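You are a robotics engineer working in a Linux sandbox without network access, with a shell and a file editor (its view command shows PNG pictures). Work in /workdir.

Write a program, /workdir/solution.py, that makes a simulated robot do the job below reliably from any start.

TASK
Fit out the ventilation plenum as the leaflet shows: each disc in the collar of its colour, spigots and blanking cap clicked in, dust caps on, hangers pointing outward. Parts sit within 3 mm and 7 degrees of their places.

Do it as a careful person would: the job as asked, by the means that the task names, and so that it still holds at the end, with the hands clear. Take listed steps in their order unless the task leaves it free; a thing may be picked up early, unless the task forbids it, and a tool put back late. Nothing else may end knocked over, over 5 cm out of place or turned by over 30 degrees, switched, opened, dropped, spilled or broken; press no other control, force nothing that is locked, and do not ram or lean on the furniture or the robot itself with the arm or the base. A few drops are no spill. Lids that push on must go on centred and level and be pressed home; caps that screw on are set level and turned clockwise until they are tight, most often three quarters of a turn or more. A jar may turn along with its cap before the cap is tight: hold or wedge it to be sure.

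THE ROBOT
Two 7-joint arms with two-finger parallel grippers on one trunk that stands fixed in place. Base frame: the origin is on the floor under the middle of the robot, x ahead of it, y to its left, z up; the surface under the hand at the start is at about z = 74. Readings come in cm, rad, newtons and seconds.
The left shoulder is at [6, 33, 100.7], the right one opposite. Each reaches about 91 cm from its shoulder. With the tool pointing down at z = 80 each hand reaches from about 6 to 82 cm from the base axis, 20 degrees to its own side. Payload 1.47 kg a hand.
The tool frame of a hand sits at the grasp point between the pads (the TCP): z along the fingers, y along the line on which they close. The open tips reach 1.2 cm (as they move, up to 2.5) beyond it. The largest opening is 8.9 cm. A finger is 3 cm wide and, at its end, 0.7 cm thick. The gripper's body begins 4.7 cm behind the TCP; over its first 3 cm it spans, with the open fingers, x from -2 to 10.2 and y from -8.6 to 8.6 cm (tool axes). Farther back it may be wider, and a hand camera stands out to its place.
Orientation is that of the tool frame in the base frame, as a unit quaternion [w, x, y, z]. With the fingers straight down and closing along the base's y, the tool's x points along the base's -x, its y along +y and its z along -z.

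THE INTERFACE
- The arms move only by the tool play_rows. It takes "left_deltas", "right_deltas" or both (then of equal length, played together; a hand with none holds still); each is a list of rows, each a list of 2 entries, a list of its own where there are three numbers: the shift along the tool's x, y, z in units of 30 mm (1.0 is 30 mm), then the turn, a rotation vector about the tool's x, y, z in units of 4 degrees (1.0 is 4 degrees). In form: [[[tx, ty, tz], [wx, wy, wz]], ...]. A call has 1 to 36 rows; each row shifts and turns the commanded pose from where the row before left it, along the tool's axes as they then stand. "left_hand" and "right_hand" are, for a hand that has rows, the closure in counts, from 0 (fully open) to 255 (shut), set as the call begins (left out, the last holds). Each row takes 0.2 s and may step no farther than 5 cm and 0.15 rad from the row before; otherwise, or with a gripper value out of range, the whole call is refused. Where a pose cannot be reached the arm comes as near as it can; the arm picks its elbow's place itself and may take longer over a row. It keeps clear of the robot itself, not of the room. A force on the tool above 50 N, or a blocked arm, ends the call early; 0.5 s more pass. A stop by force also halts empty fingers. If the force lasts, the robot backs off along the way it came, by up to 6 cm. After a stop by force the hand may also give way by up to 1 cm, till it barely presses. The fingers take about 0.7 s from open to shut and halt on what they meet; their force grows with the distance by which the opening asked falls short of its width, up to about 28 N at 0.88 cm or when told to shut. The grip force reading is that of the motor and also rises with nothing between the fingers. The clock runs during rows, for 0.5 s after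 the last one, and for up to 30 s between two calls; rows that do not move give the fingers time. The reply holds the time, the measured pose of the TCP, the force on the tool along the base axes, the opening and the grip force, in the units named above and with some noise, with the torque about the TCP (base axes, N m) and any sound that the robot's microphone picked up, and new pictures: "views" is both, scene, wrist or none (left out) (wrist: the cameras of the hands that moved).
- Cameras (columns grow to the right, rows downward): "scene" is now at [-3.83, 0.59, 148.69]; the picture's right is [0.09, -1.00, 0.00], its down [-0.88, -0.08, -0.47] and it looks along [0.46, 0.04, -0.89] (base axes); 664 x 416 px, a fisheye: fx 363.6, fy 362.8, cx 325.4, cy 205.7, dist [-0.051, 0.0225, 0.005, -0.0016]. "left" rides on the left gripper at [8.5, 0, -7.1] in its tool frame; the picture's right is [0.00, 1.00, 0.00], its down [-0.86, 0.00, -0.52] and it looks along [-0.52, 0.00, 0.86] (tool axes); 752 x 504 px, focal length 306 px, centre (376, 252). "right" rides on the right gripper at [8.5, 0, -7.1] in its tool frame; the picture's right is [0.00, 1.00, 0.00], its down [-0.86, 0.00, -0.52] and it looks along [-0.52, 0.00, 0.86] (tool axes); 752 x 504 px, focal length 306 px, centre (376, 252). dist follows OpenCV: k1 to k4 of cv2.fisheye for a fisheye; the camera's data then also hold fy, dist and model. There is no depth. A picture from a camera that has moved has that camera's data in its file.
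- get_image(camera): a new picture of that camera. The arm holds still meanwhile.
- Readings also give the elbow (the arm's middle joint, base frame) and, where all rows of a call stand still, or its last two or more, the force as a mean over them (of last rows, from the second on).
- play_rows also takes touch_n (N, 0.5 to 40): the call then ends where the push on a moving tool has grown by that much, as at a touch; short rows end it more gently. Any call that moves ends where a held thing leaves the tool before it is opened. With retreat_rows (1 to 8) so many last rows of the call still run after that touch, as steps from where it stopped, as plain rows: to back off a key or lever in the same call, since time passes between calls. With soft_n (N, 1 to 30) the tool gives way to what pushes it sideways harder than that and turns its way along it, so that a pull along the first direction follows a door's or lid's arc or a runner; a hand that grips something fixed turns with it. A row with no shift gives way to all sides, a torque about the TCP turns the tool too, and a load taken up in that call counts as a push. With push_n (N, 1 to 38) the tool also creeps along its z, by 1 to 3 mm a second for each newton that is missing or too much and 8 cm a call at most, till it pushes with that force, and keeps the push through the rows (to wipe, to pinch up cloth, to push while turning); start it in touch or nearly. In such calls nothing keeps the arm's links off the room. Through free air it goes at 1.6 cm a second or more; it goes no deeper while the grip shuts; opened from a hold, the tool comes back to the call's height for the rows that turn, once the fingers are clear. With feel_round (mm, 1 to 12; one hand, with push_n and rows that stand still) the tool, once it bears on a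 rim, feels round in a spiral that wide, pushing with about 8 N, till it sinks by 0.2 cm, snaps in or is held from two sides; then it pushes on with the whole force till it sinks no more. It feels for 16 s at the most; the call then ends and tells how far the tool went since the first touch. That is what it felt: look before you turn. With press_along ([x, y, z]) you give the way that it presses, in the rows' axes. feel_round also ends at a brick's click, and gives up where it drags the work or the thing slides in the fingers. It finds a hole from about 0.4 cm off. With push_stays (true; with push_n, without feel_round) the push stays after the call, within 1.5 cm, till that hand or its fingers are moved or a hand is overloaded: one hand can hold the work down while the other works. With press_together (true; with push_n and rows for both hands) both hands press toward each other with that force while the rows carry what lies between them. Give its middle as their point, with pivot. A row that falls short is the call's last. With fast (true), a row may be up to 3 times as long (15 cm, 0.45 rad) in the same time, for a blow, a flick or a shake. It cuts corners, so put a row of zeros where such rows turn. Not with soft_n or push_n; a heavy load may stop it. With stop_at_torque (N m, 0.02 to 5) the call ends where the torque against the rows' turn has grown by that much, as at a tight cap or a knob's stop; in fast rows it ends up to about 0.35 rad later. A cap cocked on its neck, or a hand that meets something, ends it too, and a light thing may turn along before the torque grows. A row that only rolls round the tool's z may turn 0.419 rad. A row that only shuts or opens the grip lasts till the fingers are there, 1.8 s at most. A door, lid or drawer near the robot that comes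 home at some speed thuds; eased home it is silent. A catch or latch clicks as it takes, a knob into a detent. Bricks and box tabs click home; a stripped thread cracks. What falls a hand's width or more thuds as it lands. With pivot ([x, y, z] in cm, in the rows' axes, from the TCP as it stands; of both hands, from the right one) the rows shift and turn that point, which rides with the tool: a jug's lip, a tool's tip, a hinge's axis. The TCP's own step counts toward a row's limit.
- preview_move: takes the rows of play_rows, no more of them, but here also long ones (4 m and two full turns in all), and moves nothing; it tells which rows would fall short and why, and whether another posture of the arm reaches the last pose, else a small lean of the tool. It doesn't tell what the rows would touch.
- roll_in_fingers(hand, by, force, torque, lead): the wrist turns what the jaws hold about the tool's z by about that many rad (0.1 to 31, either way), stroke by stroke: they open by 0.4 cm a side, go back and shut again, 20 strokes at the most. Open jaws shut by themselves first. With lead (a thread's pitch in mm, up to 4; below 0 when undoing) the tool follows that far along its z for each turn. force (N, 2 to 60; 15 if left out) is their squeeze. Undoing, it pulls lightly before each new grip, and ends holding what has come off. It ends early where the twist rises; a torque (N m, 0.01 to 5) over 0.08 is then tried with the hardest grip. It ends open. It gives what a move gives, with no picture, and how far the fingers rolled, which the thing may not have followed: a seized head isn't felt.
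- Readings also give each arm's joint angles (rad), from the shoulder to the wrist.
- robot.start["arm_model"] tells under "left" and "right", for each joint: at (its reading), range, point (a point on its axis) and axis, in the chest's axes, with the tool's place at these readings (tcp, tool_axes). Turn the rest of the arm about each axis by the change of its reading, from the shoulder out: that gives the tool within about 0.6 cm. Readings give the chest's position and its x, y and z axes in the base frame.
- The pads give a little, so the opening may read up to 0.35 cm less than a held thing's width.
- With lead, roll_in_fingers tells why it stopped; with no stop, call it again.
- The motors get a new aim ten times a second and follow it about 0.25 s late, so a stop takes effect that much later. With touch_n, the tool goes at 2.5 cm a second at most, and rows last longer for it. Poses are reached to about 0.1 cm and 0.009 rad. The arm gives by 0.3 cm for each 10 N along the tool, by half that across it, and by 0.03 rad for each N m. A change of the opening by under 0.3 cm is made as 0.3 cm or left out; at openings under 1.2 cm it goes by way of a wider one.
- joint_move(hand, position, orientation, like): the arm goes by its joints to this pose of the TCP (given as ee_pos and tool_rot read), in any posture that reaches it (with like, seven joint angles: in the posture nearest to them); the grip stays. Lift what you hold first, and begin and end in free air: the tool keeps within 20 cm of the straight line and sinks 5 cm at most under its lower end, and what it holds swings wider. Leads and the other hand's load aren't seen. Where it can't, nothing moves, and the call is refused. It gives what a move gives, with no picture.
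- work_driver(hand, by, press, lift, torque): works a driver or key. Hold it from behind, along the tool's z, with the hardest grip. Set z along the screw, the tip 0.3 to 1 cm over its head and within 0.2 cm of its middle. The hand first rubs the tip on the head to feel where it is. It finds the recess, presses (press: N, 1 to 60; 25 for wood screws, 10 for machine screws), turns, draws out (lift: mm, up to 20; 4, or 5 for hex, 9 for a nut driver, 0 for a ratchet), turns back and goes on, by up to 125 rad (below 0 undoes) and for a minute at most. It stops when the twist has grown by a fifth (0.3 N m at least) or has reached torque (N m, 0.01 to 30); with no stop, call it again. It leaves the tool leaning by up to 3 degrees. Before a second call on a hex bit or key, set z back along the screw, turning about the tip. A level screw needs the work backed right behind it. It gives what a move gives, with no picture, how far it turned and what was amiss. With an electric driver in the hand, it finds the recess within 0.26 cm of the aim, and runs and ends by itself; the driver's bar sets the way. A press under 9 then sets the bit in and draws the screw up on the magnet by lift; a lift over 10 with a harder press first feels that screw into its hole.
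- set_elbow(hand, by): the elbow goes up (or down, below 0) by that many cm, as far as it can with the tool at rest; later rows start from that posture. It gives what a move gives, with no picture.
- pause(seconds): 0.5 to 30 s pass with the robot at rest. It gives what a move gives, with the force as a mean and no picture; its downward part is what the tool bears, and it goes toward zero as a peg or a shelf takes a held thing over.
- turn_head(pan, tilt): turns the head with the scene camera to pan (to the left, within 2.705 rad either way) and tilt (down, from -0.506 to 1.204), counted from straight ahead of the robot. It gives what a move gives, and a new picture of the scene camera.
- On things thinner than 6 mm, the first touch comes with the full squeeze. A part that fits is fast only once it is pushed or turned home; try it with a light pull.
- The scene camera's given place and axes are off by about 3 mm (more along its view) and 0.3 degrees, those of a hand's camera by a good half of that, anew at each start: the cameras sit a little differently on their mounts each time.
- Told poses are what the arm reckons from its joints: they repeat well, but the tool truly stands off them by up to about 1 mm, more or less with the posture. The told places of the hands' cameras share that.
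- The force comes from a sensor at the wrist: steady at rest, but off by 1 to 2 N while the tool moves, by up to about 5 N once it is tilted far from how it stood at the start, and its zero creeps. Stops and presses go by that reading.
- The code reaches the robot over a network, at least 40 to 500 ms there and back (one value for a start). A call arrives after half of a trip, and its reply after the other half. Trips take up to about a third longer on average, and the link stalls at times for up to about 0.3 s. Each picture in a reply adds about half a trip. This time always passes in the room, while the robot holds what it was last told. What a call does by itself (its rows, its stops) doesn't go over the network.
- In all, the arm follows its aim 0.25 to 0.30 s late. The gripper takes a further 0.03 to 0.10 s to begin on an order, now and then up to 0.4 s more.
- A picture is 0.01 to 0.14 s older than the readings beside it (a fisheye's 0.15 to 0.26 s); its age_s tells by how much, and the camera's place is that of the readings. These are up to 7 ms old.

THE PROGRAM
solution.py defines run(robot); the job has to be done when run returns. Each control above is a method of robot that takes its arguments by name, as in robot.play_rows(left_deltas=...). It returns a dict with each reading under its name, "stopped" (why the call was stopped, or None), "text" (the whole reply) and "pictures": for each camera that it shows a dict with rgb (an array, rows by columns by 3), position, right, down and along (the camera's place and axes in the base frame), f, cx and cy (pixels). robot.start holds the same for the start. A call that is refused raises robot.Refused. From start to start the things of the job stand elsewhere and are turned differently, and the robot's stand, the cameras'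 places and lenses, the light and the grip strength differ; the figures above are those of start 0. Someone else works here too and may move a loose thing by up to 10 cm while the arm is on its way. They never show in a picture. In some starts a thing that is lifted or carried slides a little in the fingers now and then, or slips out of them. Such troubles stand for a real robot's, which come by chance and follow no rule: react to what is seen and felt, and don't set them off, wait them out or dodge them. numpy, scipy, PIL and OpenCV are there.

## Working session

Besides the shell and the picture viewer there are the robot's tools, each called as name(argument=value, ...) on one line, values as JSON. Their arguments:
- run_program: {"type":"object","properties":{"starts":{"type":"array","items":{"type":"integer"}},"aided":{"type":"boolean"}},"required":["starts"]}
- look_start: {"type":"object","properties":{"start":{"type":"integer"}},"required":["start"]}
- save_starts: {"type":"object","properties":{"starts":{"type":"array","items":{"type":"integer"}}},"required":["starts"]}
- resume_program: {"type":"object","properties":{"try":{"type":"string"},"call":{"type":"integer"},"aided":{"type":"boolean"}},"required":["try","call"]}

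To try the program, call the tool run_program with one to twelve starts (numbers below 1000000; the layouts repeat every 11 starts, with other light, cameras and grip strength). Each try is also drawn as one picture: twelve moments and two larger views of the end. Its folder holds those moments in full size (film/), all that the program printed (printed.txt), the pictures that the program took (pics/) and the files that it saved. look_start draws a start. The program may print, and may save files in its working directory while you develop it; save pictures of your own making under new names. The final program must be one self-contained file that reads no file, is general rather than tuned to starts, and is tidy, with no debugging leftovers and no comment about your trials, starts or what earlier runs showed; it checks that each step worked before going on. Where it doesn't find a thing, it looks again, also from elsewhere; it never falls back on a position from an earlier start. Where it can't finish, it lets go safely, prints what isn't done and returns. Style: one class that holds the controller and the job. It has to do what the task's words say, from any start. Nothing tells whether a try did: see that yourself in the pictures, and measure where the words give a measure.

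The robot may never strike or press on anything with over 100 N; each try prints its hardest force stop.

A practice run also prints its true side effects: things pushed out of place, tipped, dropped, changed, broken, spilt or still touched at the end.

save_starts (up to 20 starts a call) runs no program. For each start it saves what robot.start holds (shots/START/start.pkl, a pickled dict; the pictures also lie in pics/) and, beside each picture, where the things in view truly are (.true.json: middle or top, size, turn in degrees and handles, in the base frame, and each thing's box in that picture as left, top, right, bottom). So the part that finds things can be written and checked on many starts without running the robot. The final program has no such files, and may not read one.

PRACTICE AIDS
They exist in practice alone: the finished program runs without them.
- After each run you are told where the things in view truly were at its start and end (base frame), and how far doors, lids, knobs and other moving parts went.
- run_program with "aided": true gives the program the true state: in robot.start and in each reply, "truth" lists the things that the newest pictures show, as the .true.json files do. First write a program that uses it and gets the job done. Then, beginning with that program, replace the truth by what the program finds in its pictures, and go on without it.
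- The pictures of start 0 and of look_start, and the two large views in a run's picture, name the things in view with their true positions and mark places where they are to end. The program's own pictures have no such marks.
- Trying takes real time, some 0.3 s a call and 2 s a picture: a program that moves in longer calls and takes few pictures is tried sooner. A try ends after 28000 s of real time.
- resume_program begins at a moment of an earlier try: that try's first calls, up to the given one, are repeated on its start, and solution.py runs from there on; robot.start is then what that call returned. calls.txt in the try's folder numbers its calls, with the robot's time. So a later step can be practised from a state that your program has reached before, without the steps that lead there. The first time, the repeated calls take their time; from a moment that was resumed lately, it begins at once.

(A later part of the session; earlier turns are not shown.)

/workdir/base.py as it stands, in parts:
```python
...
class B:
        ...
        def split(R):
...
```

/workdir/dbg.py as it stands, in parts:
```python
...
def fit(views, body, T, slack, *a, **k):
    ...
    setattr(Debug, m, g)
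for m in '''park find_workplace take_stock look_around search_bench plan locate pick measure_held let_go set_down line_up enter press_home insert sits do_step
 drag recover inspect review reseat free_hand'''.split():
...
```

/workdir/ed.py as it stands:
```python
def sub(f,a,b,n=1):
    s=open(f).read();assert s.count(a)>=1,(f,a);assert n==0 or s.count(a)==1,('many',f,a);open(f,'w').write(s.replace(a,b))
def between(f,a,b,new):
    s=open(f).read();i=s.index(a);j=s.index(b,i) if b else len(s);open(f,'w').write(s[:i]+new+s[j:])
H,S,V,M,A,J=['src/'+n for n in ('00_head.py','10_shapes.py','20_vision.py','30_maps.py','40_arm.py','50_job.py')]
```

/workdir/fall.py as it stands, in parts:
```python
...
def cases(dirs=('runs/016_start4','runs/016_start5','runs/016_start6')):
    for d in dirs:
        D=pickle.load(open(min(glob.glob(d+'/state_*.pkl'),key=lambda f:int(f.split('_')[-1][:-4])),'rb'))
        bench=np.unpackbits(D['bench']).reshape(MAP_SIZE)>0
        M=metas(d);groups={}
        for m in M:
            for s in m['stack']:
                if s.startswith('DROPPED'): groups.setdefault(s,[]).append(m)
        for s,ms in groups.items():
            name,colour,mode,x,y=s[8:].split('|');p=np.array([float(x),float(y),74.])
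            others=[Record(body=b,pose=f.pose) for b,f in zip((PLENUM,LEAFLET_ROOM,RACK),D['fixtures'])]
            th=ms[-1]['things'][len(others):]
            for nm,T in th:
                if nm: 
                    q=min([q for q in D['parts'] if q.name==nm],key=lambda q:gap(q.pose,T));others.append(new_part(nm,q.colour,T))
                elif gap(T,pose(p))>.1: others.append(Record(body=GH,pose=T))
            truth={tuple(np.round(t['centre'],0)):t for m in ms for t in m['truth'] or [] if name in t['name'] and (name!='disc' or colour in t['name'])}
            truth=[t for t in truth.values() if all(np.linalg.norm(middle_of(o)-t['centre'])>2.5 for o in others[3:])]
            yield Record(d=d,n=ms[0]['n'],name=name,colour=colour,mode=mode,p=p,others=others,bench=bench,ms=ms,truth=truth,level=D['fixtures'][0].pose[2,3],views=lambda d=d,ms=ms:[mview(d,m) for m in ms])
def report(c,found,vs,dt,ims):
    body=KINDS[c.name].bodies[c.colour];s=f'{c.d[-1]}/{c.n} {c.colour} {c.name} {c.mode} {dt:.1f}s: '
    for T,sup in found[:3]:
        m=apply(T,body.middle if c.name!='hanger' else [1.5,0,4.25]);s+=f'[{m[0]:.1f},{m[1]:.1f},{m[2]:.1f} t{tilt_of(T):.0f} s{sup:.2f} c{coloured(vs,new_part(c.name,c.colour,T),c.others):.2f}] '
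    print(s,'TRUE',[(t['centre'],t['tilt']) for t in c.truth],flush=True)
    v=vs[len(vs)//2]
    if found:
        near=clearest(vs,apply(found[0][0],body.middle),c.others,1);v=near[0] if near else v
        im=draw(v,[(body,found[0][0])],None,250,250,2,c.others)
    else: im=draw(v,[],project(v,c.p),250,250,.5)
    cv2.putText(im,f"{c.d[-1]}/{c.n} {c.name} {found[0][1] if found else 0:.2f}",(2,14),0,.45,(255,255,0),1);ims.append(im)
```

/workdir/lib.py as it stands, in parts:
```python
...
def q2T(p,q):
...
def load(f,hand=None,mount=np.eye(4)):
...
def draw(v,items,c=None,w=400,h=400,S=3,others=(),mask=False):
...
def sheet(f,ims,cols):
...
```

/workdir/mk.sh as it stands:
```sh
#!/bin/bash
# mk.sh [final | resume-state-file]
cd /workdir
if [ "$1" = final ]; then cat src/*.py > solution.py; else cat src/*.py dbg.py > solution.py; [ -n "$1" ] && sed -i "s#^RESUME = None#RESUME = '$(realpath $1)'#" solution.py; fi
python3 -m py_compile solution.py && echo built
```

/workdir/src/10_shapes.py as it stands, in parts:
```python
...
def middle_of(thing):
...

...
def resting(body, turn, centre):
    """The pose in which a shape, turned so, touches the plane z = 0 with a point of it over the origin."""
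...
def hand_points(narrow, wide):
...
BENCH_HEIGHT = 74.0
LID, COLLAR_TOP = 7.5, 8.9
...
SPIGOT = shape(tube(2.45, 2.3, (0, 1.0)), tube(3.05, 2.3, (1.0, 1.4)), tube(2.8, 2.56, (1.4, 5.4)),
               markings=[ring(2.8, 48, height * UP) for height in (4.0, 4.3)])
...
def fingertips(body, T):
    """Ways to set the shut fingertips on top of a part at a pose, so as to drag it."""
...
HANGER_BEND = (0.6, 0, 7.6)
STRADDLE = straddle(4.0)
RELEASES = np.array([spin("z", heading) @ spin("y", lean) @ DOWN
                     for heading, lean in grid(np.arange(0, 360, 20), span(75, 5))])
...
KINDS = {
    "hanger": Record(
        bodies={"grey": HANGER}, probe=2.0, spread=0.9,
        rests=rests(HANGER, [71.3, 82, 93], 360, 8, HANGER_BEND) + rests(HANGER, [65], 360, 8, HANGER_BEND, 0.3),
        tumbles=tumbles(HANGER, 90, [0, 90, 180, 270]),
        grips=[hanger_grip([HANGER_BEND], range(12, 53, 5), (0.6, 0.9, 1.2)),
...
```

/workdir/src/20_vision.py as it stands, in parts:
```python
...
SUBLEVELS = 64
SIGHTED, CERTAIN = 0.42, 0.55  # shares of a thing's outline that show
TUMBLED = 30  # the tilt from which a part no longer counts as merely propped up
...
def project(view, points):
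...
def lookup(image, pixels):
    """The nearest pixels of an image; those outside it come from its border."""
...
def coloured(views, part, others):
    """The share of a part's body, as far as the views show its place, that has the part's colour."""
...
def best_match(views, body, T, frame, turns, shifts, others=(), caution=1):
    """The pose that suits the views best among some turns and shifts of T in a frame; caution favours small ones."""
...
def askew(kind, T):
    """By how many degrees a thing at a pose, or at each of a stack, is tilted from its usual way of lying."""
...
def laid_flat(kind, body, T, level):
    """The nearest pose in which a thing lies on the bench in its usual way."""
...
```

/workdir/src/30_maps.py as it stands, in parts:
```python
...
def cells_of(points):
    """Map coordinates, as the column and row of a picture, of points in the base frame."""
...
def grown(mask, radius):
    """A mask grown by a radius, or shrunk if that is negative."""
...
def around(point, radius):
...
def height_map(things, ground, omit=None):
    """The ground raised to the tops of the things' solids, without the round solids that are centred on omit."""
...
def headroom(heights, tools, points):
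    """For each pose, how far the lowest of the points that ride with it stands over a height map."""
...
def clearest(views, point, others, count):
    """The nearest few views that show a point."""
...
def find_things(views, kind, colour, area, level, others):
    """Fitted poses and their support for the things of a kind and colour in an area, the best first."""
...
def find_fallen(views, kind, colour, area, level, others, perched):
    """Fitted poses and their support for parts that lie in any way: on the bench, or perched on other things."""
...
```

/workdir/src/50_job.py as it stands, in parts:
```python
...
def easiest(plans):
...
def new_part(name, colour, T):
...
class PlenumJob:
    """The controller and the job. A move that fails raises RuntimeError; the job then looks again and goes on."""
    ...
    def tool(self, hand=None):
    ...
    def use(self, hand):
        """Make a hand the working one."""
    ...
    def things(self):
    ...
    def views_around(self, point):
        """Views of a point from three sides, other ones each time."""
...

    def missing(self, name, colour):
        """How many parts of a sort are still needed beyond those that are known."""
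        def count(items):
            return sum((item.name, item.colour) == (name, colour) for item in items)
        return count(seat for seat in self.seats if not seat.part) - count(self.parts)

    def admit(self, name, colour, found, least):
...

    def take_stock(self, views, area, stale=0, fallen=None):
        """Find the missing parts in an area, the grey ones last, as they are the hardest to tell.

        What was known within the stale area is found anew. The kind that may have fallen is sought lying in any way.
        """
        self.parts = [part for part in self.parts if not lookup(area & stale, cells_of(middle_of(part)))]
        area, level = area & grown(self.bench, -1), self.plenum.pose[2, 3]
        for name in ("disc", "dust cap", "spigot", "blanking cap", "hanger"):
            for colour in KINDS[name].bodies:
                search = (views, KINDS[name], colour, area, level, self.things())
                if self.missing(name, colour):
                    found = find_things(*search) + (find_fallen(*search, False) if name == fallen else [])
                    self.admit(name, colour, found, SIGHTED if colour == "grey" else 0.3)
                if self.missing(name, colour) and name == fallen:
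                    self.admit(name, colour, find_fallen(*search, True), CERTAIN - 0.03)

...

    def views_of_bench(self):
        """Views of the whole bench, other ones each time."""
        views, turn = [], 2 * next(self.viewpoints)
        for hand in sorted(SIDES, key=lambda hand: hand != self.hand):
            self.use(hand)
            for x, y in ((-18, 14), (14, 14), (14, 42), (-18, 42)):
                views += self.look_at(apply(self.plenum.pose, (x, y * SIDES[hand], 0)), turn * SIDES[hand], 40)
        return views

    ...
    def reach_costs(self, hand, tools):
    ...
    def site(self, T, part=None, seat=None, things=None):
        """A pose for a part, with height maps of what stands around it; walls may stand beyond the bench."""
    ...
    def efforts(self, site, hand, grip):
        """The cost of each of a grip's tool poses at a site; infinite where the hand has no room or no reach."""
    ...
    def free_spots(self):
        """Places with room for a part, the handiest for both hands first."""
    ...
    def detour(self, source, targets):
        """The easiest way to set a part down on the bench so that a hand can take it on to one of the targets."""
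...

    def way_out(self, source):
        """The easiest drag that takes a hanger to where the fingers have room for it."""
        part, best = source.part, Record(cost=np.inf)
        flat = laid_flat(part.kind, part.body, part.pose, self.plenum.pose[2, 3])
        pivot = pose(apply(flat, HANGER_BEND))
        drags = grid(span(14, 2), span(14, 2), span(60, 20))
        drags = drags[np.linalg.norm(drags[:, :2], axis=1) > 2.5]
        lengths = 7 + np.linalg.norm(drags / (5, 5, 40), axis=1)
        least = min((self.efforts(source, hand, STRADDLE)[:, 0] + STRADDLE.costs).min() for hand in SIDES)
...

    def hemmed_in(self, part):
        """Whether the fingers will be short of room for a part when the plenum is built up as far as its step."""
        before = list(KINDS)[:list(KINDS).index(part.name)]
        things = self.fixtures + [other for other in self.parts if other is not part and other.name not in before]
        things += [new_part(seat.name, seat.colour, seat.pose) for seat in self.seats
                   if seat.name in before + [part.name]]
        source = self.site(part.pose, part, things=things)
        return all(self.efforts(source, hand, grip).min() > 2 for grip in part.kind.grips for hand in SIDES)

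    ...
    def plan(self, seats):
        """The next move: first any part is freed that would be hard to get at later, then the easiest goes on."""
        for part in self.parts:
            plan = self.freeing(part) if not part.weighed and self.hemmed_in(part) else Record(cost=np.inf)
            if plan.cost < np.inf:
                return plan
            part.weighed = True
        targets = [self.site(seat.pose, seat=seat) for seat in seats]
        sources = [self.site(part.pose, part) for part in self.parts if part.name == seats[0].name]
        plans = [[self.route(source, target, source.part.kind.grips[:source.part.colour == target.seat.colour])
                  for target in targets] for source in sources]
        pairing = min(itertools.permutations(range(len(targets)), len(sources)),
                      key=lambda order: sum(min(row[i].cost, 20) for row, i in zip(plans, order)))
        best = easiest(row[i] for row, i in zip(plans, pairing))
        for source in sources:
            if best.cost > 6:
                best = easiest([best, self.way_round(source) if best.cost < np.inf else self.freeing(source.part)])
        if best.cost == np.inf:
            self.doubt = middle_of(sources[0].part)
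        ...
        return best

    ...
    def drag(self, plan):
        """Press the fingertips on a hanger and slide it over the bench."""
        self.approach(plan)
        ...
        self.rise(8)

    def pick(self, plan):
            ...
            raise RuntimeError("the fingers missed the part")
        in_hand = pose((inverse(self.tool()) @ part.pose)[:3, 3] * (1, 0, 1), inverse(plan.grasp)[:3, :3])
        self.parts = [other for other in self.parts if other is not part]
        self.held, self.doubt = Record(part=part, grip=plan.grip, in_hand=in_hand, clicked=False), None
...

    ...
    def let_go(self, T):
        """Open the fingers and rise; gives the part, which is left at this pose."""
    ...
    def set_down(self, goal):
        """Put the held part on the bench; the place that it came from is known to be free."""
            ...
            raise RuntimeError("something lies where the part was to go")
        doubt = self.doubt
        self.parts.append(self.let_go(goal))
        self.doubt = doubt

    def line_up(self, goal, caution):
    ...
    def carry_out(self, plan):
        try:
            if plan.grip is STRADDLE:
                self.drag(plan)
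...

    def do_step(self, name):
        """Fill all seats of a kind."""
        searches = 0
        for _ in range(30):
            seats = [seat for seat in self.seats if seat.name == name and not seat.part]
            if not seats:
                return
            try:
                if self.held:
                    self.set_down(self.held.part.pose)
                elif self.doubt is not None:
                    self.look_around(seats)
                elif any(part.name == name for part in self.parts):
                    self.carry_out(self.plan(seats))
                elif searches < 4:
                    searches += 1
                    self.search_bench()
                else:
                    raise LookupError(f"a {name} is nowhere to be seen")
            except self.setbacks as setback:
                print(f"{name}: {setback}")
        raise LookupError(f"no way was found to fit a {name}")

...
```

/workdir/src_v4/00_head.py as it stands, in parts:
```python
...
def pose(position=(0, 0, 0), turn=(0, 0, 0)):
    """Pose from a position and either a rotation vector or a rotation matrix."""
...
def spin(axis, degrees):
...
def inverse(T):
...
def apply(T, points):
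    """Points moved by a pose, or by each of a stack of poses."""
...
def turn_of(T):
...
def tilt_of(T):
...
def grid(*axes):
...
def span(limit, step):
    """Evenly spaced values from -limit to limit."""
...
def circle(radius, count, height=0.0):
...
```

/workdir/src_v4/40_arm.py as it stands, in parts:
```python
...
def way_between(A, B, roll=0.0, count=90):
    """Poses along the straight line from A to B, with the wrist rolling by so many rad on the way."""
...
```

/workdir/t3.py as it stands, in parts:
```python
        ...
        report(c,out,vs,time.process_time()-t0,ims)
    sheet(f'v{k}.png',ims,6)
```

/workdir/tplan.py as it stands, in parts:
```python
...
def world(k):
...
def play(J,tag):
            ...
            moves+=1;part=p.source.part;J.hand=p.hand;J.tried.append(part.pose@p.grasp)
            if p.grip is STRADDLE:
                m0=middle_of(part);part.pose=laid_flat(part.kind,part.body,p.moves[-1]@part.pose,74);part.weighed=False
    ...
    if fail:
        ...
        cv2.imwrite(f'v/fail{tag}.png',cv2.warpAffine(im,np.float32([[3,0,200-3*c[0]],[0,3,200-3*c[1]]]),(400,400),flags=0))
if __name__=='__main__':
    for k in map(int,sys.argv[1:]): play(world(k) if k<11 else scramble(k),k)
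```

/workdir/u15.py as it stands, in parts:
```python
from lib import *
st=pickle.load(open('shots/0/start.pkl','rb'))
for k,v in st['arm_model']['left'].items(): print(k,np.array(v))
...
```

```bash
cd /workdir && cat > e5.py <<'E'
from ed import *
between(J,'    def take_stock(','    def views_of_bench(','''    def in_seats(self, views, name, colour):
        """Fitted poses and their support for parts that have fallen into an open seat."""
        others = self.things()
        for seat in self.empty_seats(name):
            part = new_part(name, colour, seat.pose)
            T = best_match(views, part.body, seat.pose, seat.pose, grid([0], [0], span(90, 10)),
                           grid([0], [0], np.arange(0, part.kind.entry + 0.5, 0.2)), others)
            part.pose, support = fit(views, part.body, T, (0.3, 0.3, 0.3, 3, 3, 3), others)
            if support > SIGHTED and coloured(views, part, others) > 0.5:
                yield part.pose, support

    def take_stock(self, views, area, stale=False, fallen=None):
        """Find the missing parts in an area, the grey ones last, as they are the hardest to tell.

        Those known in its stale share are found anew. The kind that may have fallen is sought lying in any way.
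        """
        self.parts = [part for part in self.parts if not lookup(area & stale, cells_of(middle_of(part)))]
        area, level = area & grown(self.bench, -1), self.plenum.pose[2, 3]
        for name in ("disc", "dust cap", "spigot", "blanking cap", "hanger"):
            for colour in (colour for colour in KINDS[name].bodies if self.missing(name, colour)):
                search = (views, KINDS[name], colour, area, level, self.things())
                found = find_things(*search)
                if name == fallen:
                    found += [*find_fallen(*search, perched=False), *self.in_seats(views, name, colour)]
                self.admit(name, colour, found, SIGHTED if colour == "grey" else 0.3)
                if name == fallen and self.missing(name, colour):
                    self.admit(name, colour, find_fallen(*search, perched=True), CERTAIN)

    def look_around(self, name):
        """Take stock around the place in doubt, where a part of this kind may have fallen."""
        point, self.doubt = np.r_[self.doubt[:2], BENCH_HEIGHT], None
        if point[1] * SIDES[self.hand] < -15:
            self.use("left" if point[1] > 0 else "right")
        views = self.views_around(point)
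        if len(views) > 1:
            self.take_stock(views, around(point, 26), around(point, 16), name)

''')
sub(V,'SIGHTED, CERTAIN = 0.42, 0.55','SIGHTED, CERTAIN = 0.42, 0.52')
sub(J,'''    def missing(self, name, colour):
        """How many parts of a sort are still needed beyond those that are known."""
        def count(items):
            return sum((item.name, item.colour) == (name, colour) for item in items)
        return count(seat for seat in self.seats if not seat.part) - count(self.parts)
''','''    def empty_seats(self, name, colour=None):
        return [seat for seat in self.seats if not seat.part and seat.name == name and colour in (None, seat.colour)]

    def missing(self, name, colour):
        """How many parts of a sort are still needed beyond those that are known."""
        known = sum((part.name, part.colour) == (name, colour) for part in self.parts)
        return len(self.empty_seats(name, colour)) - known
''')
between(J,'    def way_out(','    def hemmed_in(','''    def righting(self, source):
        """The easiest way to take a part that has tumbled and let it go, low over the bench, more nearly upright."""
        part, best = source.part, Record(cost=np.inf)
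        maps = [heights + 1.2 for heights in source.maps]
        for spot, hand, grip in itertools.product(list(self.free_spots())[:5], SIDES, part.kind.grips[1:]):
            tools = pose(spot) @ RELEASES
            tools[:, 2, 3] += 0.2 - headroom(maps[-1], tools, hand_points(grip.width, grip.opening))
            taking, leaving = self.efforts(source, hand, grip) + grip.costs[:, None], self.reach_costs(hand, tools)
            for choice in np.flatnonzero(np.isfinite(taking).any(1)):
                held = grip.tools[choice, taking[choice].argmin()]
                goals = tools @ inverse(held)
                goals[:, 2, 3] -= headroom(source.maps[0], goals, part.body.corners[::2]).clip(max=0)
                falls = apply(goals, [part.body.middle])[:, 0, 2] - spot[2]
                costs = 6 + taking[choice].min() + leaving + (askew(part.kind, goals) / 20) ** 2 + falls
                if costs.min() < best.cost:
                    goal = goals[costs.argmin()]
                    best = Record(cost=costs.min(), hand=hand, grip=grip, grasp=held, source=source, goal=goal,
                                  target=Record(pose=goal, seat=None, maps=maps, costs={}))
        return best

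    def way_out(self, source):
        """The easiest drag that takes a part to where the fingers have room for it."""
        part, best = source.part, Record(cost=np.inf)
        start = laid_flat(part.kind, part.body, part.pose, self.plenum.pose[2, 3])
        if part.name == "hanger" and np.abs(start - part.pose).max() < 3 and askew(part.kind, part.pose) < TUMBLED:
            touch, pivot, turns = STRADDLE, pose(apply(start, HANGER_BEND)), span(60, 20)
        else:
            touch, pivot, turns, start = fingertips(part.body, part.pose), pose(middle_of(part)), [0], part.pose
        drags = grid(span(14, 2), span(14, 2), turns)
        drags = drags[np.linalg.norm(drags[:, :2], axis=1) > 2.5]
        lengths = 7 + np.linalg.norm(drags / (5, 5, 40), axis=1)
        least = min((self.efforts(source, hand, touch)[:, 0] + touch.costs).min() for hand in SIDES)
        for length, (x, y, turn) in zip(np.sort(lengths), drags[lengths.argsort()]):
            if least + length + 0.5 >= best.cost:
                break
            way = way_between(pivot, pivot @ pose((x, y, 0)) @ spin("z", turn), count=13) @ inverse(pivot) @ start
            outlines = apply(way, part.body.edges[:, 0])
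            overlaps = (lookup(source.maps[0], cells_of(outlines)) > outlines[..., 2] + 0.3).sum(1)
            if overlaps[-1] or overlaps.max() > overlaps[0] + 2:
                continue
            stops = [Record(pose=T, maps=source.maps, costs={}) for T in way[3::3]]
            for hand in SIDES:
                costs = self.efforts(source, hand, touch)[:, 0]
                for stop in stops:
                    if np.isfinite(costs).any():
                        costs = np.maximum(costs, self.efforts(stop, hand, touch)[:, 0])
                costs = costs + touch.costs + length
                if costs.min() < best.cost:
                    costs += 2 * min(self.efforts(stops[-1], taker, grip).min()
                                     for taker in SIDES for grip in part.kind.grips)
                if costs.min() < best.cost:
                    best = Record(cost=costs.min(), hand=hand, grip=touch, grasp=touch.tools[costs.argmin(), 0],
                                  source=source, target=None, moves=way @ inverse(start))
        return best

    def way_round(self, source):
        """The easiest move on the bench that brings a part nearer to being fitted."""
        part = source.part
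        seats = self.empty_seats(part.name, part.colour)
        plan = self.detour(source, [self.site(seat.pose, seat=seat) for seat in seats])
        if plan.cost > 10 and askew(part.kind, part.pose) > TUMBLED:
            plan = easiest([plan, self.righting(source)])
        if plan.cost > (8 if part.name == "hanger" and askew(part.kind, part.pose) < TUMBLED else 40):
            plan = easiest([plan, self.way_out(source)])
        return plan

''')
sub(J,'''        sources = [self.site(part.pose, part) for part in self.parts if part.name == seats[0].name]
''','''        loose = [part for part in self.parts if part.name == seats[0].name]
        on_top = [part for part in loose if middle_of(part)[2] > BENCH_HEIGHT + LID - 1]
        sources = [self.site(part.pose, part) for part in on_top or loose]
''')
sub(J,'''"""The next move: first any part is freed that would be hard to get at later, then the easiest goes on."""''',
'''"""The next move: free any part that would be hard to get at later, clear the plenum, fit the easiest part."""''')
sub(J,'''"""Press the fingertips on a hanger and slide it over the bench."""''','''"""Press the fingertips on a part and slide it over the bench."""''')
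sub(J,'''        in_hand = pose((inverse(self.tool()) @ part.pose)[:3, 3] * (1, 0, 1), inverse(plan.grasp)[:3, :3])
''','''        in_hand = inverse(plan.grasp)
        in_hand[::2, 3] = (inverse(self.tool()) @ part.pose)[::2, 3]
''')
sub(J,'''        doubt = self.doubt
        self.parts.append(self.let_go(goal))
        self.doubt = doubt
''','''        doubt, part = self.doubt, self.let_go(goal)
        self.parts.append(part)
        if askew(part.kind, goal) < 5:
            self.doubt = doubt
''')
sub(J,'if plan.grip is STRADDLE:','if plan.target is None:')
between(J,'        searches = 0\n','            except self.setbacks as setback:\n                print(f"{name}','''        searches = 0
        for _ in range(40):
            seats, loose = self.empty_seats(name), sum(part.name == name for part in self.parts)
            if not seats:
                return
            try:
                if self.held:
                    self.set_down(self.held.part.pose)
                elif self.doubt is not None:
                    self.look_around(name)
                elif loose < len(seats) and searches < (1 if loose else 5):
                    searches += 1
                    self.take_stock(self.views_of_bench(), self.bench, searches > 1, name)
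                elif loose:
                    self.carry_out(self.plan(seats))
                else:
                    raise LookupError(f"a {name} is nowhere to be seen")
''')
sub('dbg.py','look_around search_bench','look_around views_of_bench righting way_out detour')
sub('tplan.py','p.grip is STRADDLE','p.target is None')
E
python3 e5.py && ./mk.sh && cat > t13.py <<'E'
from fall import *
# whole take_stock on the drop data
class R: Refused=KeyError
r=R();r.start=pickle.load(open('shots/0/start.pkl','rb'))
if __name__=='__main__':
    ims=[];k=int(sys.argv[1]);only=sys.argv[2:]
    for i,c in enumerate(cases()):
        if i%2!=k or only and not any(o in c.name or o==f'{c.d[-1]}/{c.n}' for o in only): continue
        D=pickle.load(open(min(glob.glob(c.d+'/state_*.pkl'),key=lambda f:int(f.split('_')[-1][:-4])),'rb'))
        J=PlenumJob(r);J.bench=c.bench;J.plenum=c.others[0];J.fixtures=[o for o in c.others if not hasattr(o,'name')];J.parts=[o for o in c.others if hasattr(o,'name')]
        J.seats=[];left=[(p.name,p.colour) for p in J.parts]+[(c.name,c.colour)]
        for s in D['seats']:
            if (s.name,s.colour) in left: left.remove((s.name,s.colour));J.seats.append(s)
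        old=list(J.parts);vs=c.views();t0=time.process_time();sups={};adm=J.admit
        def admit(name,colour,found,least):
            for T,s in found: sups[T.tobytes()]=s
            adm(name,colour,found,least)
        J.admit=admit
        J.take_stock(vs,around(c.p,26),around(c.p,16),c.name)
        new=[p for p in J.parts if not any(o.name==p.name and np.linalg.norm(middle_of(o)-middle_of(p))<1 and abs(tilt_of(o.pose)-tilt_of(p.pose))<8 for o in old)]
        lost=[o for o in old if not any(o.name==p.name and np.linalg.norm(middle_of(o)-middle_of(p))<1 and abs(tilt_of(o.pose)-tilt_of(p.pose))<8 for p in J.parts)]
        if lost: print('  LOST',[(o.name,middle_of(o)) for o in lost])
        if any(p.name!=c.name for p in new): print('  NEW',[(o.name,middle_of(o)) for o in new])
        report(c,[(p.pose,sups[p.pose.tobytes()]) for p in new if p.name==c.name],vs,time.process_time()-t0,ims)
    sheet(f'v{k}.png',ims,6)
E
export OMP_NUM_THREADS=1 OPENBLAS_NUM_THREADS=1; (python3 t13.py 0 > o0.txt 2>&1 &  python3 t13.py 1 > o1.txt 2>&1; wait); cat o0.txt o1.txt
```

```text
built
4/43 grey hanger plenum 86.4s:  TRUE [([50.9, 4.6, 83.8], 90)]
4/80 orange disc bench 27.0s: [69.0,33.6,75.1 t0 s0.65 c1.00]  TRUE [([69.1, 33.6, 75.1], 0)]
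4/118 yellow disc plenum 6.6s:  TRUE [([43.7, 0.5, 82.6], 0)]
4/149 black blanking cap bench 9.9s: [65.2,24.5,75.6 t0 s0.58 c1.00]  TRUE [([65.2, 24.4, 75.6], 0)]
  LOST [('disc', array([32.68, -8.5 , 75.13]))]
4/182 grey spigot plenum 12.1s: [31.7,-8.2,76.9 t176 s0.54 c0.96]  TRUE []
  LOST [('dust cap', array([ 44.36, -16.46,  75.67]))]
  NEW [('dust cap', array([ 40.49, -14.08,  75.69])), ('spigot', array([68.11,  5.54, 76.99]))]
4/213 grey spigot rack 11.5s: [68.1,5.5,77.0 t93 s0.66 c0.98]  TRUE [([68.2, 5.5, 77.0], 94)]
  LOST [('dust cap', array([ 40.56, -14.07,  75.68]))]
4/257 red dust cap rack 14.0s: [44.4,-16.2,75.7 t0 s0.78 c1.00] [37.5,-12.8,75.7 t0 s0.73 c1.00]  TRUE [([37.6, -12.8, 75.6], 0), ([44.4, -16.2, 75.6], 0)]
4/290 red dust cap bench 9.5s: [77.0,-25.9,75.7 t0 s0.77 c1.00]  TRUE [([37.6, -12.8, 75.6], 0), ([77.0, -25.9, 75.6], 0)]
5/47 grey hanger bench 55.1s:  TRUE [([28.8, 31.3, 1.5], 90)]
5/95 orange disc bench 6.8s: [45.7,-35.8,75.1 t0 s0.67 c0.99]  TRUE [([45.6, -35.7, 75.1], 0)]
5/130 yellow disc plenum 11.9s: [51.5,5.5,83.5 t27 s0.58 c0.86]  TRUE [([51.5, 5.5, 83.6], 26)]
5/165 green disc bench 6.0s: [71.2,-31.1,75.1 t0 s0.81 c0.86]  TRUE [([71.2, -30.9, 75.1], 0)]
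  LOST [('spigot', array([74.3 , 20.1 , 76.71]))]
5/196 grey spigot plenum 19.1s: [71.3,17.2,77.5 t59 s0.73 c1.00] [75.3,21.3,76.7 t0 s0.71 c0.81]  TRUE [([71.3, 17.3, 77.5], 59)]
5/235 grey spigot bench 14.8s: [44.5,-28.1,76.8 t178 s0.62 c0.84]  TRUE [([63.1, 54.9, 77.0], 94)]
5/274 red dust cap rack 0.9s:  TRUE [([98.3, -37.8, 75.6], 0)]
5/313 red dust cap bench 18.5s: [52.5,43.7,75.6 t180 s0.76 c0.87]  TRUE [([98.3, -37.8, 75.6], 0), ([52.3, 43.8, 75.6], 180)]
6/61 orange disc plenum 7.9s: [69.6,11.6,75.1 t135 s0.58 c1.00]  TRUE [([69.6, 11.7, 75.2], 137)]
6/96 yellow disc rack 5.3s: [75.2,-14.9,75.1 t0 s0.73 c0.95]  TRUE [([75.2, -14.8, 75.1], 0)]
  LOST [('spigot', array([35.16,  1.35, 76.73]))]
  NEW [('spigot', array([34.33,  2.13, 76.76]))]
6/124 green disc plenum 6.6s:  TRUE [([47.0, -33.6, 75.2], 137)]
6/163 grey spigot bench 14.7s: [47.6,-42.2,76.7 t178 s0.59 c0.87]  TRUE [([72.4, 25.4, 76.7], 0)]
6/206 grey spigot bench 16.6s:  TRUE [([-32.6, 23.3, 3.0], 94)]
6/246 grey spigot bench 0.5s:  TRUE [([78.2, 55.1, 76.7], 0), ([-32.6, 23.3, 3.0], 94)]
  LOST [('hanger', array([ 55.46, -14.77,  74.43]))]
6/280 red dust cap bench 23.6s: [74.1,-9.4,75.7 t0 s0.74 c1.00]  TRUE [([74.1, -9.4, 75.6], 0)]
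6/321 red dust cap bench 8.3s: [57.9,-37.0,75.7 t0 s0.42 c0.92]  TRUE [([58.0, -37.1, 75.6], 144)]
4/63 grey hanger bench 10.4s: [64.2,-50.1,75.4 t89 s0.54 c0.92]  TRUE [([64.5, -50.1, 75.5], 90)]
4/98 purple disc bench 7.1s:  TRUE [([89.0, 50.6, 75.2], 137)]
4/133 blue disc rack 6.7s: [47.1,-11.8,75.2 t135 s0.74 c0.95]  TRUE [([47.2, -11.9, 75.1], 136)]
4/165 grey spigot plenum 56.5s:  TRUE []
  LOST [('dust cap', array([ 44.36, -16.46,  75.67]))]
  NEW [('dust cap', array([ 40.57, -14.07,  75.68])), ('spigot', array([ 41.92, -23.38,  77.05]))]
4/198 grey spigot rack 8.2s: [41.9,-23.4,77.1 t93 s0.63 c1.00]  TRUE [([41.9, -23.4, 77.0], 94)]
4/231 grey spigot bench 6.5s: [72.6,43.6,76.7 t0 s0.65 c0.85]  TRUE [([72.7, 43.6, 76.7], 0), ([68.2, 5.5, 77.0], 94)]
  LOST [('dust cap', array([ 40.56, -14.07,  75.68]))]
4/274 red dust cap rack 26.6s: [37.5,-12.8,75.7 t0 s0.67 c1.00]  TRUE [([43.3, -26.7, 75.6], 144), ([37.6, -12.8, 75.6], 0)]
  LOST [('dust cap', array([ 40.56, -14.07,  75.68]))]
4/307 red dust cap rack 17.6s: [37.5,-12.8,75.7 t0 s0.67 c1.00] [48.4,-22.6,75.6 t143 s0.57 c1.00]  TRUE [([37.6, -12.8, 75.6], 0), ([48.4, -22.6, 75.6], 144)]
5/77 grey hanger plenum 97.8s:  TRUE [([28.8, 31.3, 1.5], 90), ([61.3, 0.5, 82.3], 80)]
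5/115 purple disc bench 13.9s: [72.2,36.9,75.1 t0 s0.76 c0.96]  TRUE [([72.2, 37.1, 75.1], 0)]
5/146 blue disc bench 6.4s: [74.1,27.3,75.2 t135 s0.73 c0.96]  TRUE [([74.0, 27.5, 75.2], 137)]
  LOST [('dust cap', array([44.87, 26.07, 75.64]))]
  NEW [('dust cap', array([43.63, 26.9 , 75.64])), ('blanking cap', array([50.98, 26.6 , 75.6 ]))]
5/181 black blanking cap plenum 11.3s: [51.0,26.6,75.6 t0 s0.72 c0.97]  TRUE [([50.9, 26.7, 75.6], 0)]
5/214 grey spigot bench 9.5s: [63.2,54.7,77.1 t93 s0.70 c1.00]  TRUE [([63.1, 54.9, 77.0], 94)]
5/253 grey spigot bench 16.4s: [44.5,-28.1,76.7 t179 s0.63 c0.85]  TRUE [([63.1, 54.9, 77.0], 94)]
  LOST [('dust cap', array([44.87, 26.07, 75.64]))]
5/294 red dust cap bench 27.7s: [43.7,26.9,75.6 t0 s0.78 c1.00] [45.8,39.5,75.5 t141 s0.69 c1.00]  TRUE [([45.7, 39.6, 75.6], 144), ([98.3, -37.8, 75.6], 0)]
  LOST [('spigot', array([73.62, 29.94, 76.74]))]
  NEW [('spigot', array([72.47, 25.41, 76.76]))]
6/45 grey hanger bench 3.3s:  TRUE [([89.8, 21.2, 75.8], 90)]
  LOST [('spigot', array([73.62, 29.94, 76.74]))]
  NEW [('disc', array([74.15, 38.81, 75.13])), ('spigot', array([72.43, 25.42, 76.75]))]
6/81 purple disc bench 20.1s: [74.2,38.8,75.1 t0 s0.71 c0.98]  TRUE [([74.1, 38.8, 75.1], 0)]
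6/107 blue disc plenum 11.9s:  TRUE [([57.1, 4.1, 80.7], 180)]
6/143 black blanking cap bench 14.5s: [56.0,27.1,75.7 t170 s0.63 c0.97]  TRUE [([56.0, 27.0, 75.6], 180)]
6/178 grey spigot plenum 30.8s: [69.6,0.4,77.0 t94 s0.63 c1.00]  TRUE [([72.4, 25.4, 76.7], 0)]
6/221 grey spigot rack 21.4s: [55.5,-21.7,76.7 t0 s0.67 c0.82]  TRUE [([63.0, 25.5, 76.7], 0), ([55.4, -21.7, 76.7], 0), ([-32.6, 23.3, 3.0], 94)]
  LOST [('hanger', array([ 55.46, -14.77,  74.43]))]
6/263 red dust cap rack 14.4s: [50.5,-17.4,76.4 t132 s0.60 c1.00]  TRUE [([50.4, -17.5, 75.7], 140)]
6/300 red dust cap bench 8.7s: [52.3,47.5,75.7 t0 s0.77 c1.00]  TRUE [([52.2, 47.5, 75.6], 0)]
  LOST [('hanger', array([ 55.46, -14.77,  74.43]))]
6/336 red dust cap rack 13.2s: [67.2,-31.6,75.6 t144 s0.61 c1.00]  TRUE [([67.2, -31.6, 75.6], 144)]
```

```bash
cd /workdir && export OMP_NUM_THREADS=1 OPENBLAS_NUM_THREADS=1; cat > t14.py <<'E'
from fall import *
ims=[]
for c in cases():
    if c.name!='spigot': continue
    vs=c.views()
    ts={tuple(np.round(t['centre'],0)):t for m in c.ms for t in m['truth'] or [] if 'spigot' in t['name'] and (t['tilt']<5 or t['tilt']>175) and t['centre'][2]>70}
    for t in ts.values():
        p=np.array(t['centre'])
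        if np.linalg.norm(p[:2]-c.p[:2])>26: continue
        others=[o for o in c.others if np.linalg.norm(middle_of(o)-p)>2.5]
        near=clearest(vs,p,others,3);out=[]
        for tilt in (0,180):
            T=pose((p[0],p[1],c.level))@resting(SPIGOT,spin('y',tilt),SPIGOT.middle)
            T,s=fit(near,SPIGOT,T,(0.3,0.3,0.02,.3,.3,6),others,reaches=(3,2,2,1.5));T2,s2=fit(near,SPIGOT,T,(0.5,0.5,0.3,6,6,6),others,reaches=(3,2,2,1.5));out.append((round(s,2),round(s2,2)))
            if t['tilt']>90 or len(ims)<4: ims.append(draw(near[0],[(SPIGOT,T)],None,300,300,4,others))
        print(c.d[-1],c.n,p,t['tilt'],len(near),np.array(out).tolist())
sheet('v.png',ims[:20],4)
E
python3 t14.py
```

```text
4 165 [31.5 17.8 76.7] 0 3 [[0.63, 0.62], [0.34, 0.44]]
4 182 [31.5 17.8 76.7] 0 3 [[0.64, 0.62], [0.37, 0.44]]
4 231 [72.7 43.6 76.7] 0 3 [[0.67, 0.68], [0.47, 0.52]]
5 196 [75.3 21.5 76.7] 0 3 [[0.65, 0.69], [0.48, 0.49]]
6 178 [34.4  2.1 76.7] 0 2 [[0.55, 0.61], [0.34, 0.42]]
6 221 [ 55.4 -21.7  76.7] 0 2 [[0.71, 0.72], [0.55, 0.54]]
```

```bash
cd /workdir && export OMP_NUM_THREADS=1 OPENBLAS_NUM_THREADS=1; cat > t14.py <<'E'
from fall import *
ims=[]
for c in cases():
    p={'5/235':(44.5,-28.1,76.7),'5/253':(44.5,-28.1,76.7),'6/163':(47.6,-42.2,76.7),'4/182':(31.7,-8.2,76.9)}.get(f'{c.d[-1]}/{c.n}')
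    if not p: continue
    vs=c.views();p=np.array(p)
    print(c.d,c.n,{(t['name'],tuple(t['centre']),t['tilt']) for m in c.ms for t in m['truth'] or [] if np.linalg.norm(p-t['centre'])<8})
    others=[o for o in c.others if np.linalg.norm(middle_of(o)-p)>2.5]
    near=clearest(vs,p,others,3);out=[]
    for tilt in (0,180):
        T=pose((p[0],p[1],c.level))@resting(SPIGOT,spin('y',tilt),SPIGOT.middle)
        T,s=fit(near,SPIGOT,T,(0.3,0.3,0.02,.3,.3,6),others,reaches=(3,2,2,1.5));T2,s2=fit(near,SPIGOT,T,(0.5,0.5,0.3,6,6,6),others,reaches=(3,2,2,1.5));out.append((round(s,2),round(s2,2)))
        ims.append(draw(near[0],[(SPIGOT,T)],None,300,300,4,others))
    ims.append(draw(near[0],[],project(near[0],p),300,300,4,others))
    print(np.array(out).tolist())
sheet('v.png',ims,3)
E
python3 t14.py; grep -h "spigot" runs/016_start5/printed.txt | tail -8
```

```text
runs/016_start4 182 {('green restrictor disc', (32.9, -7.9, 75.1), 0)}
[[0.34, 0.36], [0.53, 0.56]]
runs/016_start5 235 {('orange restrictor disc', (45.6, -35.7, 75.1), 0)}
[[0.3, 0.33], [0.66, 0.65]]
runs/016_start5 253 {('orange restrictor disc', (45.6, -35.7, 75.1), 0)}
[[0.33, 0.37], [0.66, 0.66]]
runs/016_start6 163 set()
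[[0.32, 0.34], [0.61, 0.62]]
```

View /workdir/v.png

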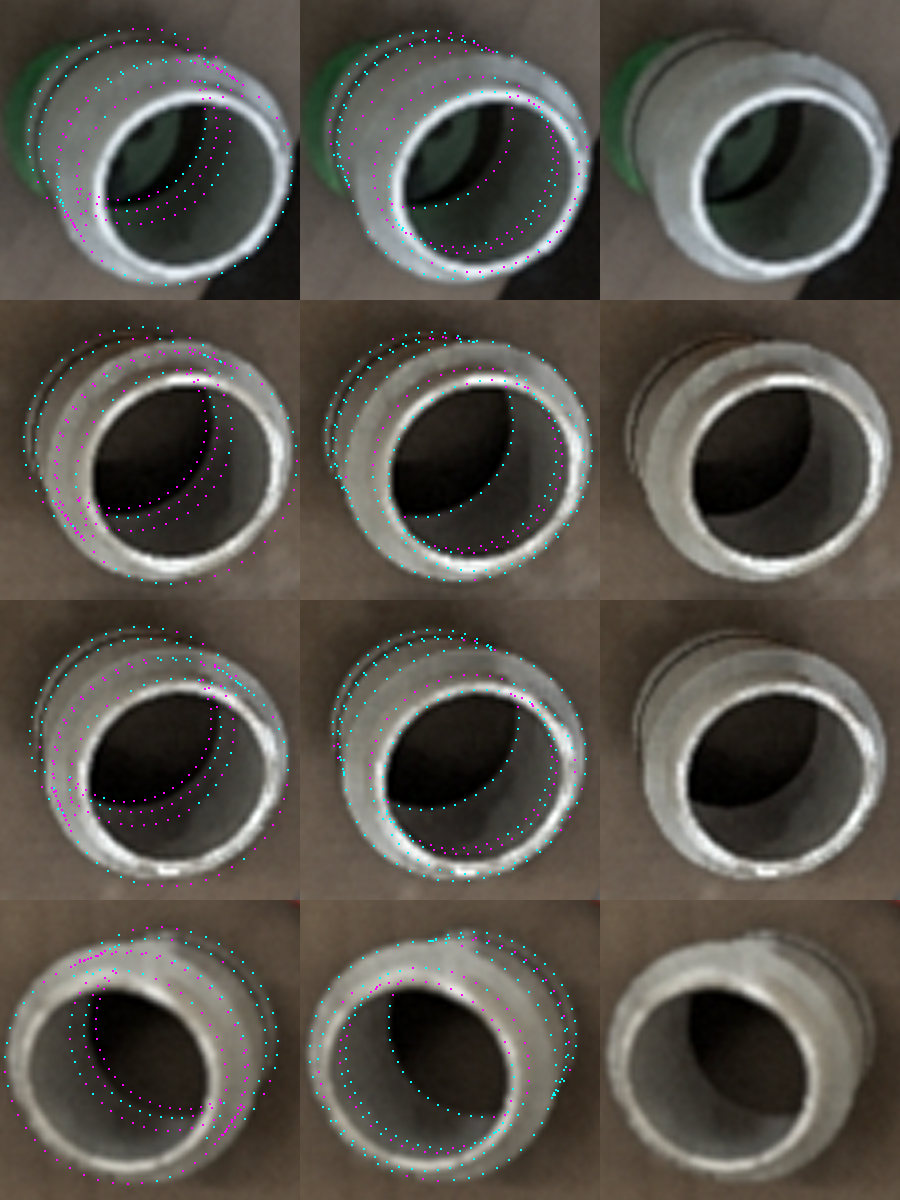

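```bash
cd /workdir && export OMP_NUM_THREADS=1 OPENBLAS_NUM_THREADS=1; cat > ttumble.py <<'E'
from tplan import *
COM={'disc':(0,0,.43),'blanking cap':(0,0,1.35),'dust cap':(0,0,1.45),'spigot':(0,0,2.6),'hanger':(.5,0,5.4)}
def topple(part,T,rng):
    c=np.array(COM[part.name]);P=np.vstack([part.body.corners,part.body.edges[::3,0]])-c;R=T[:3,:3].copy();p=apply(T,c)
    steps=np.array([cv2.Rodrigues(v*np.radians(1.5))[0] for v in circle(1,24)])
    for i in range(300):
        h=-(P@(steps@R)[:,2].T).min(0);h0=-(P@R[2]).min()
        if h.min()>h0-1e-4: break
        R=steps[h.argmin()]@R
    T=pose((p[0],p[1],74))@resting(part.body,pose(turn=R),c)
    return laid_flat(part.kind,part.body,T,74) if askew(part.kind,T)<5 else T
def case(seed):
    rng=np.random.default_rng(seed);J=world(seed%11);names=list(KINDS);name=names[seed%5]
    for s in J.seats:
        if names.index(s.name)<names.index(name): s.part=new_part(s.name,s.colour,s.pose)
    J.parts=[p for p in J.parts if names.index(p.name)>=names.index(name)]
    mine=[p for p in J.parts if p.name==name];part=mine[rng.integers(len(mine))]
    for p in mine:
        if p is not part:
            s=J.empty_seats(p.name,p.colour)[0];s.part=new_part(s.name,s.colour,s.pose)
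    J.parts=[p for p in J.parts if p.name!=name]
    for p in J.parts: p.weighed=True
    h=height_map(J.things(),np.float32(0));seat=J.empty_seats(name,part.colour)[0]
    while True:
        c=middle_of(part)+(seat.pose[:3,3]-middle_of(part))*rng.uniform(0,.7)+rng.normal(0,7,3)
        T=topple(part,pose(c,turn_of(q2T((0,0,0),rng.normal(size=4))))@pose(-np.array(COM[name])),rng);o=apply(T,part.body.edges[:,0])
        if askew(part.kind,T)>30 and (lookup(h,cells_of(o))<o[:,2]).all() and lookup(J.bench,cells_of(o)).all(): break
    part.pose=T;part.weighed=False;J.parts.append(part);t0=time.time();out=[];res='LOOP';first=T
    d=np.abs(apply(inverse(J.plenum.pose),middle_of(part))[:2])-(9.2,13.5)
    for i in range(12):
        try: p=J.plan(J.empty_seats(name))
        except RuntimeError: res='NOPLAN';break
        q=p.source.part;J.hand=p.hand;J.tried.append(q.pose@p.grasp);a0=askew(q.kind,q.pose);who='' if q is part else q.name+' '
        if p.target is None:
            m0=middle_of(q);q.pose=p.moves[-1]@q.pose;q.weighed=False;out.append(f'{who}DRAG {p.cost:.0f} {np.round(middle_of(q)-m0)[:2]}');continue
        l0,l1=(180-tilt_of(T@p.grasp) for T in (q.pose,p.goal))
        if p.target.seat: out.append(f'SEAT {p.cost:.0f} L{l0:.0f}');res='ok';break
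        fall=apply(p.goal,q.body.corners)[:,2].min()-74;a1=askew(q.kind,p.goal);q.pose=topple(q,p.goal,rng);q.weighed=q.weighed and a1<5
        out.append(f'{who}{p.hand[0]}{p.cost:.0f} w{p.grip.width} L{l0:.0f}/{l1:.0f} {a0:.0f}>{a1:.0f}>{askew(q.kind,q.pose):.0f} d{fall:.1f}')
    print(seed,name,res,f'{askew(part.kind,first):.0f}deg at {np.round(first[:2,3])} wall {np.linalg.norm(d.clip(min=0)):.0f} {time.time()-t0:.0f}s:',' | '.join(out),flush=True)
    if res!='ok':
        h=height_map(J.things(),np.float32(74));im=cv2.applyColorMap(((h-74)*20).clip(0,255).astype(np.uint8),cv2.COLORMAP_VIRIDIS);c=cells_of(middle_of(part))
        cv2.imwrite(f'v/fail{seed}.png',cv2.warpAffine(im,np.float32([[3,0,200-3*c[0]],[0,3,200-3*c[1]]]),(400,400),flags=0))
if __name__=='__main__':
    for k in map(int,sys.argv[1:]): case(k)
E
(timeout 560 python3 ttumble.py $(seq 0 2 40) > o0.txt 2>&1 &  timeout 560 python3 ttumble.py $(seq 1 2 40) > o1.txt 2>&1; wait); cat o0.txt o1.txt
```

```text
0 hanger ok 91deg at [53. -4.] wall 5 3s: l28 w0.2 L15/55 91>72>0 d0.0 | l5 w4.0 L11/11 0>0>0 d0.0 | SEAT 2 L39
2 blanking cap ok 145deg at [73. 35.] wall 23 4s: l17 w6.0 L35/70 145>40>0 d0.8 | SEAT 0 L0
4 dust cap ok 145deg at [48. 42.] wall 19 4s: l16 w5.8 L35/70 145>40>0 d0.7 | SEAT 1 L0
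6 disc ok 136deg at [49. 38.] wall 21 2s: l17 w5.0 L27/70 136>40>0 d1.4 | SEAT 1 L10
8 spigot ok 59deg at [ 73. -28.] wall 11 1s: r3 w5.6 L19/60 59>0>0 d0.0 | SEAT 0 L0
10 hanger NOPLAN 161deg at [ 56. -23.] wall 6 21s: dust cap r1 w0.8 L0/0 0>0>0 d0.0 | spigot r0 w5.6 L0/0 0>0>0 d0.0
12 blanking cap ok 146deg at [72. 23.] wall 16 4s: l31 w6.0 L16/75 146>75>0 d1.2 | SEAT 0 L0
14 dust cap ok 145deg at [46. 13.] wall 7 9s: l24 w5.8 L11/75 145>65>67 d1.4 | r12 w5.8 L25/55 67>5>0 d1.4 | SEAT 1 L0
16 disc ok 136deg at [65. 25.] wall 3 3s: DRAG 11 [2. 2.] | l18 w5.0 L37/75 136>25>0 d5.3 | SEAT 0 L10
18 spigot ok 93deg at [30.  8.] wall 6 0s: SEAT 6 L64
20 hanger NOPLAN 161deg at [ 47. -27.] wall 27 95s: dust cap r1 w0.8 L0/0 0>0>0 d0.0 | dust cap r1 w0.8 L0/0 0>0>0 d0.0 | dust cap r0 w0.8 L0/0 0>0>0 d0.0
22 blanking cap ok 125deg at [43. 46.] wall 18 4s: l21 w6.0 L20/65 125>45>0 d2.9 | SEAT 1 L0
24 dust cap ok 145deg at [46. 13.] wall 3 5s: r17 w5.8 L35/70 145>40>0 d0.7 | SEAT 1 L10
26 disc ok 136deg at [ 30. -11.] wall 10 2s: l16 w5.0 L37/70 136>30>0 d1.8 | SEAT 0 L0
28 spigot ok 94deg at [70. 23.] wall 7 3s: l14 w5.6 L15/45 94>35>0 d0.0 | SEAT 0 L0
30 hanger NOPLAN 161deg at [76.  1.] wall 8 19s: dust cap r2 w0.8 L10/10 0>0>0 d0.0
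32 blanking cap ok 145deg at [86. 42.] wall 32 3s: l23 w6.0 L25/75 145>45>0 d7.0 | SEAT 1 L10
34 dust cap ok 166deg at [ 56. -28.] wall 8 9s: r32 w5.8 L33/75 166>85>67 d1.3 | r12 w5.8 L10/40 67>20>0 d1.2 | SEAT 0 L0
36 disc ok 136deg at [78. 45.] wall 34 2s: l19 w5.0 L17/75 136>45>0 d2.2 | SEAT 0 L10
38 spigot ok 93deg at [63. 54.] wall 29 0s: SEAT 5 L64
40 hanger NOPLAN 161deg at [55. -3.] wall 7 9s: 
1 disc ok 136deg at [77. 23.] wall 18 2s: l17 w5.0 L27/70 136>40>0 d1.4 | SEAT 0 L0
3 spigot ok 93deg at [ 50. -22.] wall 8 1s: r4 w5.6 L26/70 93>0>0 d0.0 | SEAT 0 L0
5 hanger LOOP 161deg at [ 62. -20.] wall 16 101s: disc r0 w1.2 L0/0 0>0>0 d0.0 | dust cap r0 w0.8 L0/0 0>0>0 d0.0 | dust cap r0 w0.8 L0/0 0>0>0 d0.0 | dust cap r0 w0.8 L0/0 0>0>0 d0.0 | spigot r0 w5.6 L0/0 0>0>0 d0.0 | spigot r1 w5.6 L0/0 0>0>0 d0.0 | spigot r1 w5.6 L0/0 0>0>0 d0.0 | spigot r1 w5.6 L0/0 0>0>0 d0.0 | spigot r1 w5.6 L0/0 0>0>0 d0.0 | spigot r1 w5.6 L0/0 0>0>0 d0.0 | spigot r2 w5.6 L0/0 0>0>0 d0.0 | spigot l2 w5.6 L0/0 0>0>0 d0.0
7 blanking cap ok 125deg at [35. 28.] wall 11 4s: r17 w6.0 L55/45 125>25>0 d1.6 | SEAT 1 L0
9 dust cap ok 67deg at [ 47. -17.] wall 13 1s: l3 w5.8 L37/30 67>0>0 d0.0 | SEAT 0 L0
11 disc ok 137deg at [ 47. -23.] wall 23 3s: DRAG 11 [-2.  2.] | l21 w5.0 L37/50 137>50>0 d2.6 | SEAT 1 L0
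13 spigot ok 180deg at [43. 12.] wall 6 2s: r22 w5.6 L70/75 180>35>0 d5.3 | SEAT 0 L0
15 hanger ok 91deg at [ 51. -18.] wall 15 18s: r28 w0.2 L1/55 91>75>91 d0.1 | r28 w0.2 L1/55 91>75>91 d0.1 | r28 w0.2 L1/55 91>75>91 d0.1 | r28 w0.2 L1/55 91>75>91 d0.1 | r28 w0.2 L1/55 91>75>91 d0.1 | r28 w0.2 L1/55 91>75>91 d0.1 | l29 w0.2 L30/35 91>73>91 d0.0 | r27 w0.2 L45/45 91>71>0 d0.0 | SEAT 2 L34
17 blanking cap ok 145deg at [42. 29.] wall 12 4s: l19 w6.0 L28/75 145>45>0 d1.6 | SEAT 2 L20
19 dust cap ok 68deg at [65. 15.] wall 8 4s: l12 w5.8 L19/40 68>20>0 d1.2 | SEAT 1 L0
21 disc ok 136deg at [47. 26.] wall 14 2s: l15 w5.0 L67/40 136>30>0 d1.3 | SEAT 0 L0
23 spigot ok 94deg at [41.  4.] wall 6 1s: l4 w5.6 L33/70 94>0>0 d0.0 | SEAT 1 L0
25 hanger LOOP 161deg at [ 60. -31.] wall 20 126s: spigot r0 w5.6 L0/0 0>0>0 d0.0 | disc r0 w1.2 L0/0 0>0>0 d0.0 | disc r0 w1.2 L0/0 0>0>0 d0.0 | dust cap r1 w0.8 L0/0 0>0>0 d0.0 | dust cap r1 w0.8 L0/0 0>0>0 d0.0 | disc r1 w1.2 L0/0 0>0>0 d0.0 | disc r2 w1.2 L0/0 0>0>0 d0.0 | disc r2 w1.2 L0/0 0>0>0 d0.0 | disc r3 w1.2 L10/10 0>0>0 d0.0 | disc l4 w1.2 L20/20 0>0>0 d0.0 | dust cap r2 w0.8 L10/10 0>0>0 d0.0 | dust cap r1 w0.8 L10/10 0>0>0 d0.0
27 blanking cap ok 146deg at [48. 42.] wall 19 4s: l22 w6.0 L26/75 146>45>0 d4.1 | SEAT 3 L10
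29 dust cap ok 145deg at [26. 12.] wall 8 5s: l17 w5.8 L35/70 145>40>0 d0.7 | SEAT 0 L0
31 disc ok 137deg at [72. 47.] wall 24 1s: l20 w5.0 L21/75 137>45>0 d2.2 | SEAT 0 L0
33 spigot ok 93deg at [57. 30.] wall 3 2s: l16 w5.6 L8/50 93>40>0 d1.0 | SEAT 0 L0
35 hanger ok 53deg at [ 59. -35.] wall 18 6s: r30 w0.2 L44/50 53>79>91 d0.1 | r28 w0.2 L30/60 91>71>0 d0.0 | DRAG 8 [-2.  2.] | SEAT 3 L34
37 blanking cap ok 146deg at [33. 35.] wall 14 4s: l19 w6.0 L36/70 146>40>0 d0.8 | SEAT 0 L0
39 dust cap ok 145deg at [ 46. -21.] wall 13 4s: r17 w5.8 L35/70 145>40>0 d0.7 | SEAT 0 L0
```

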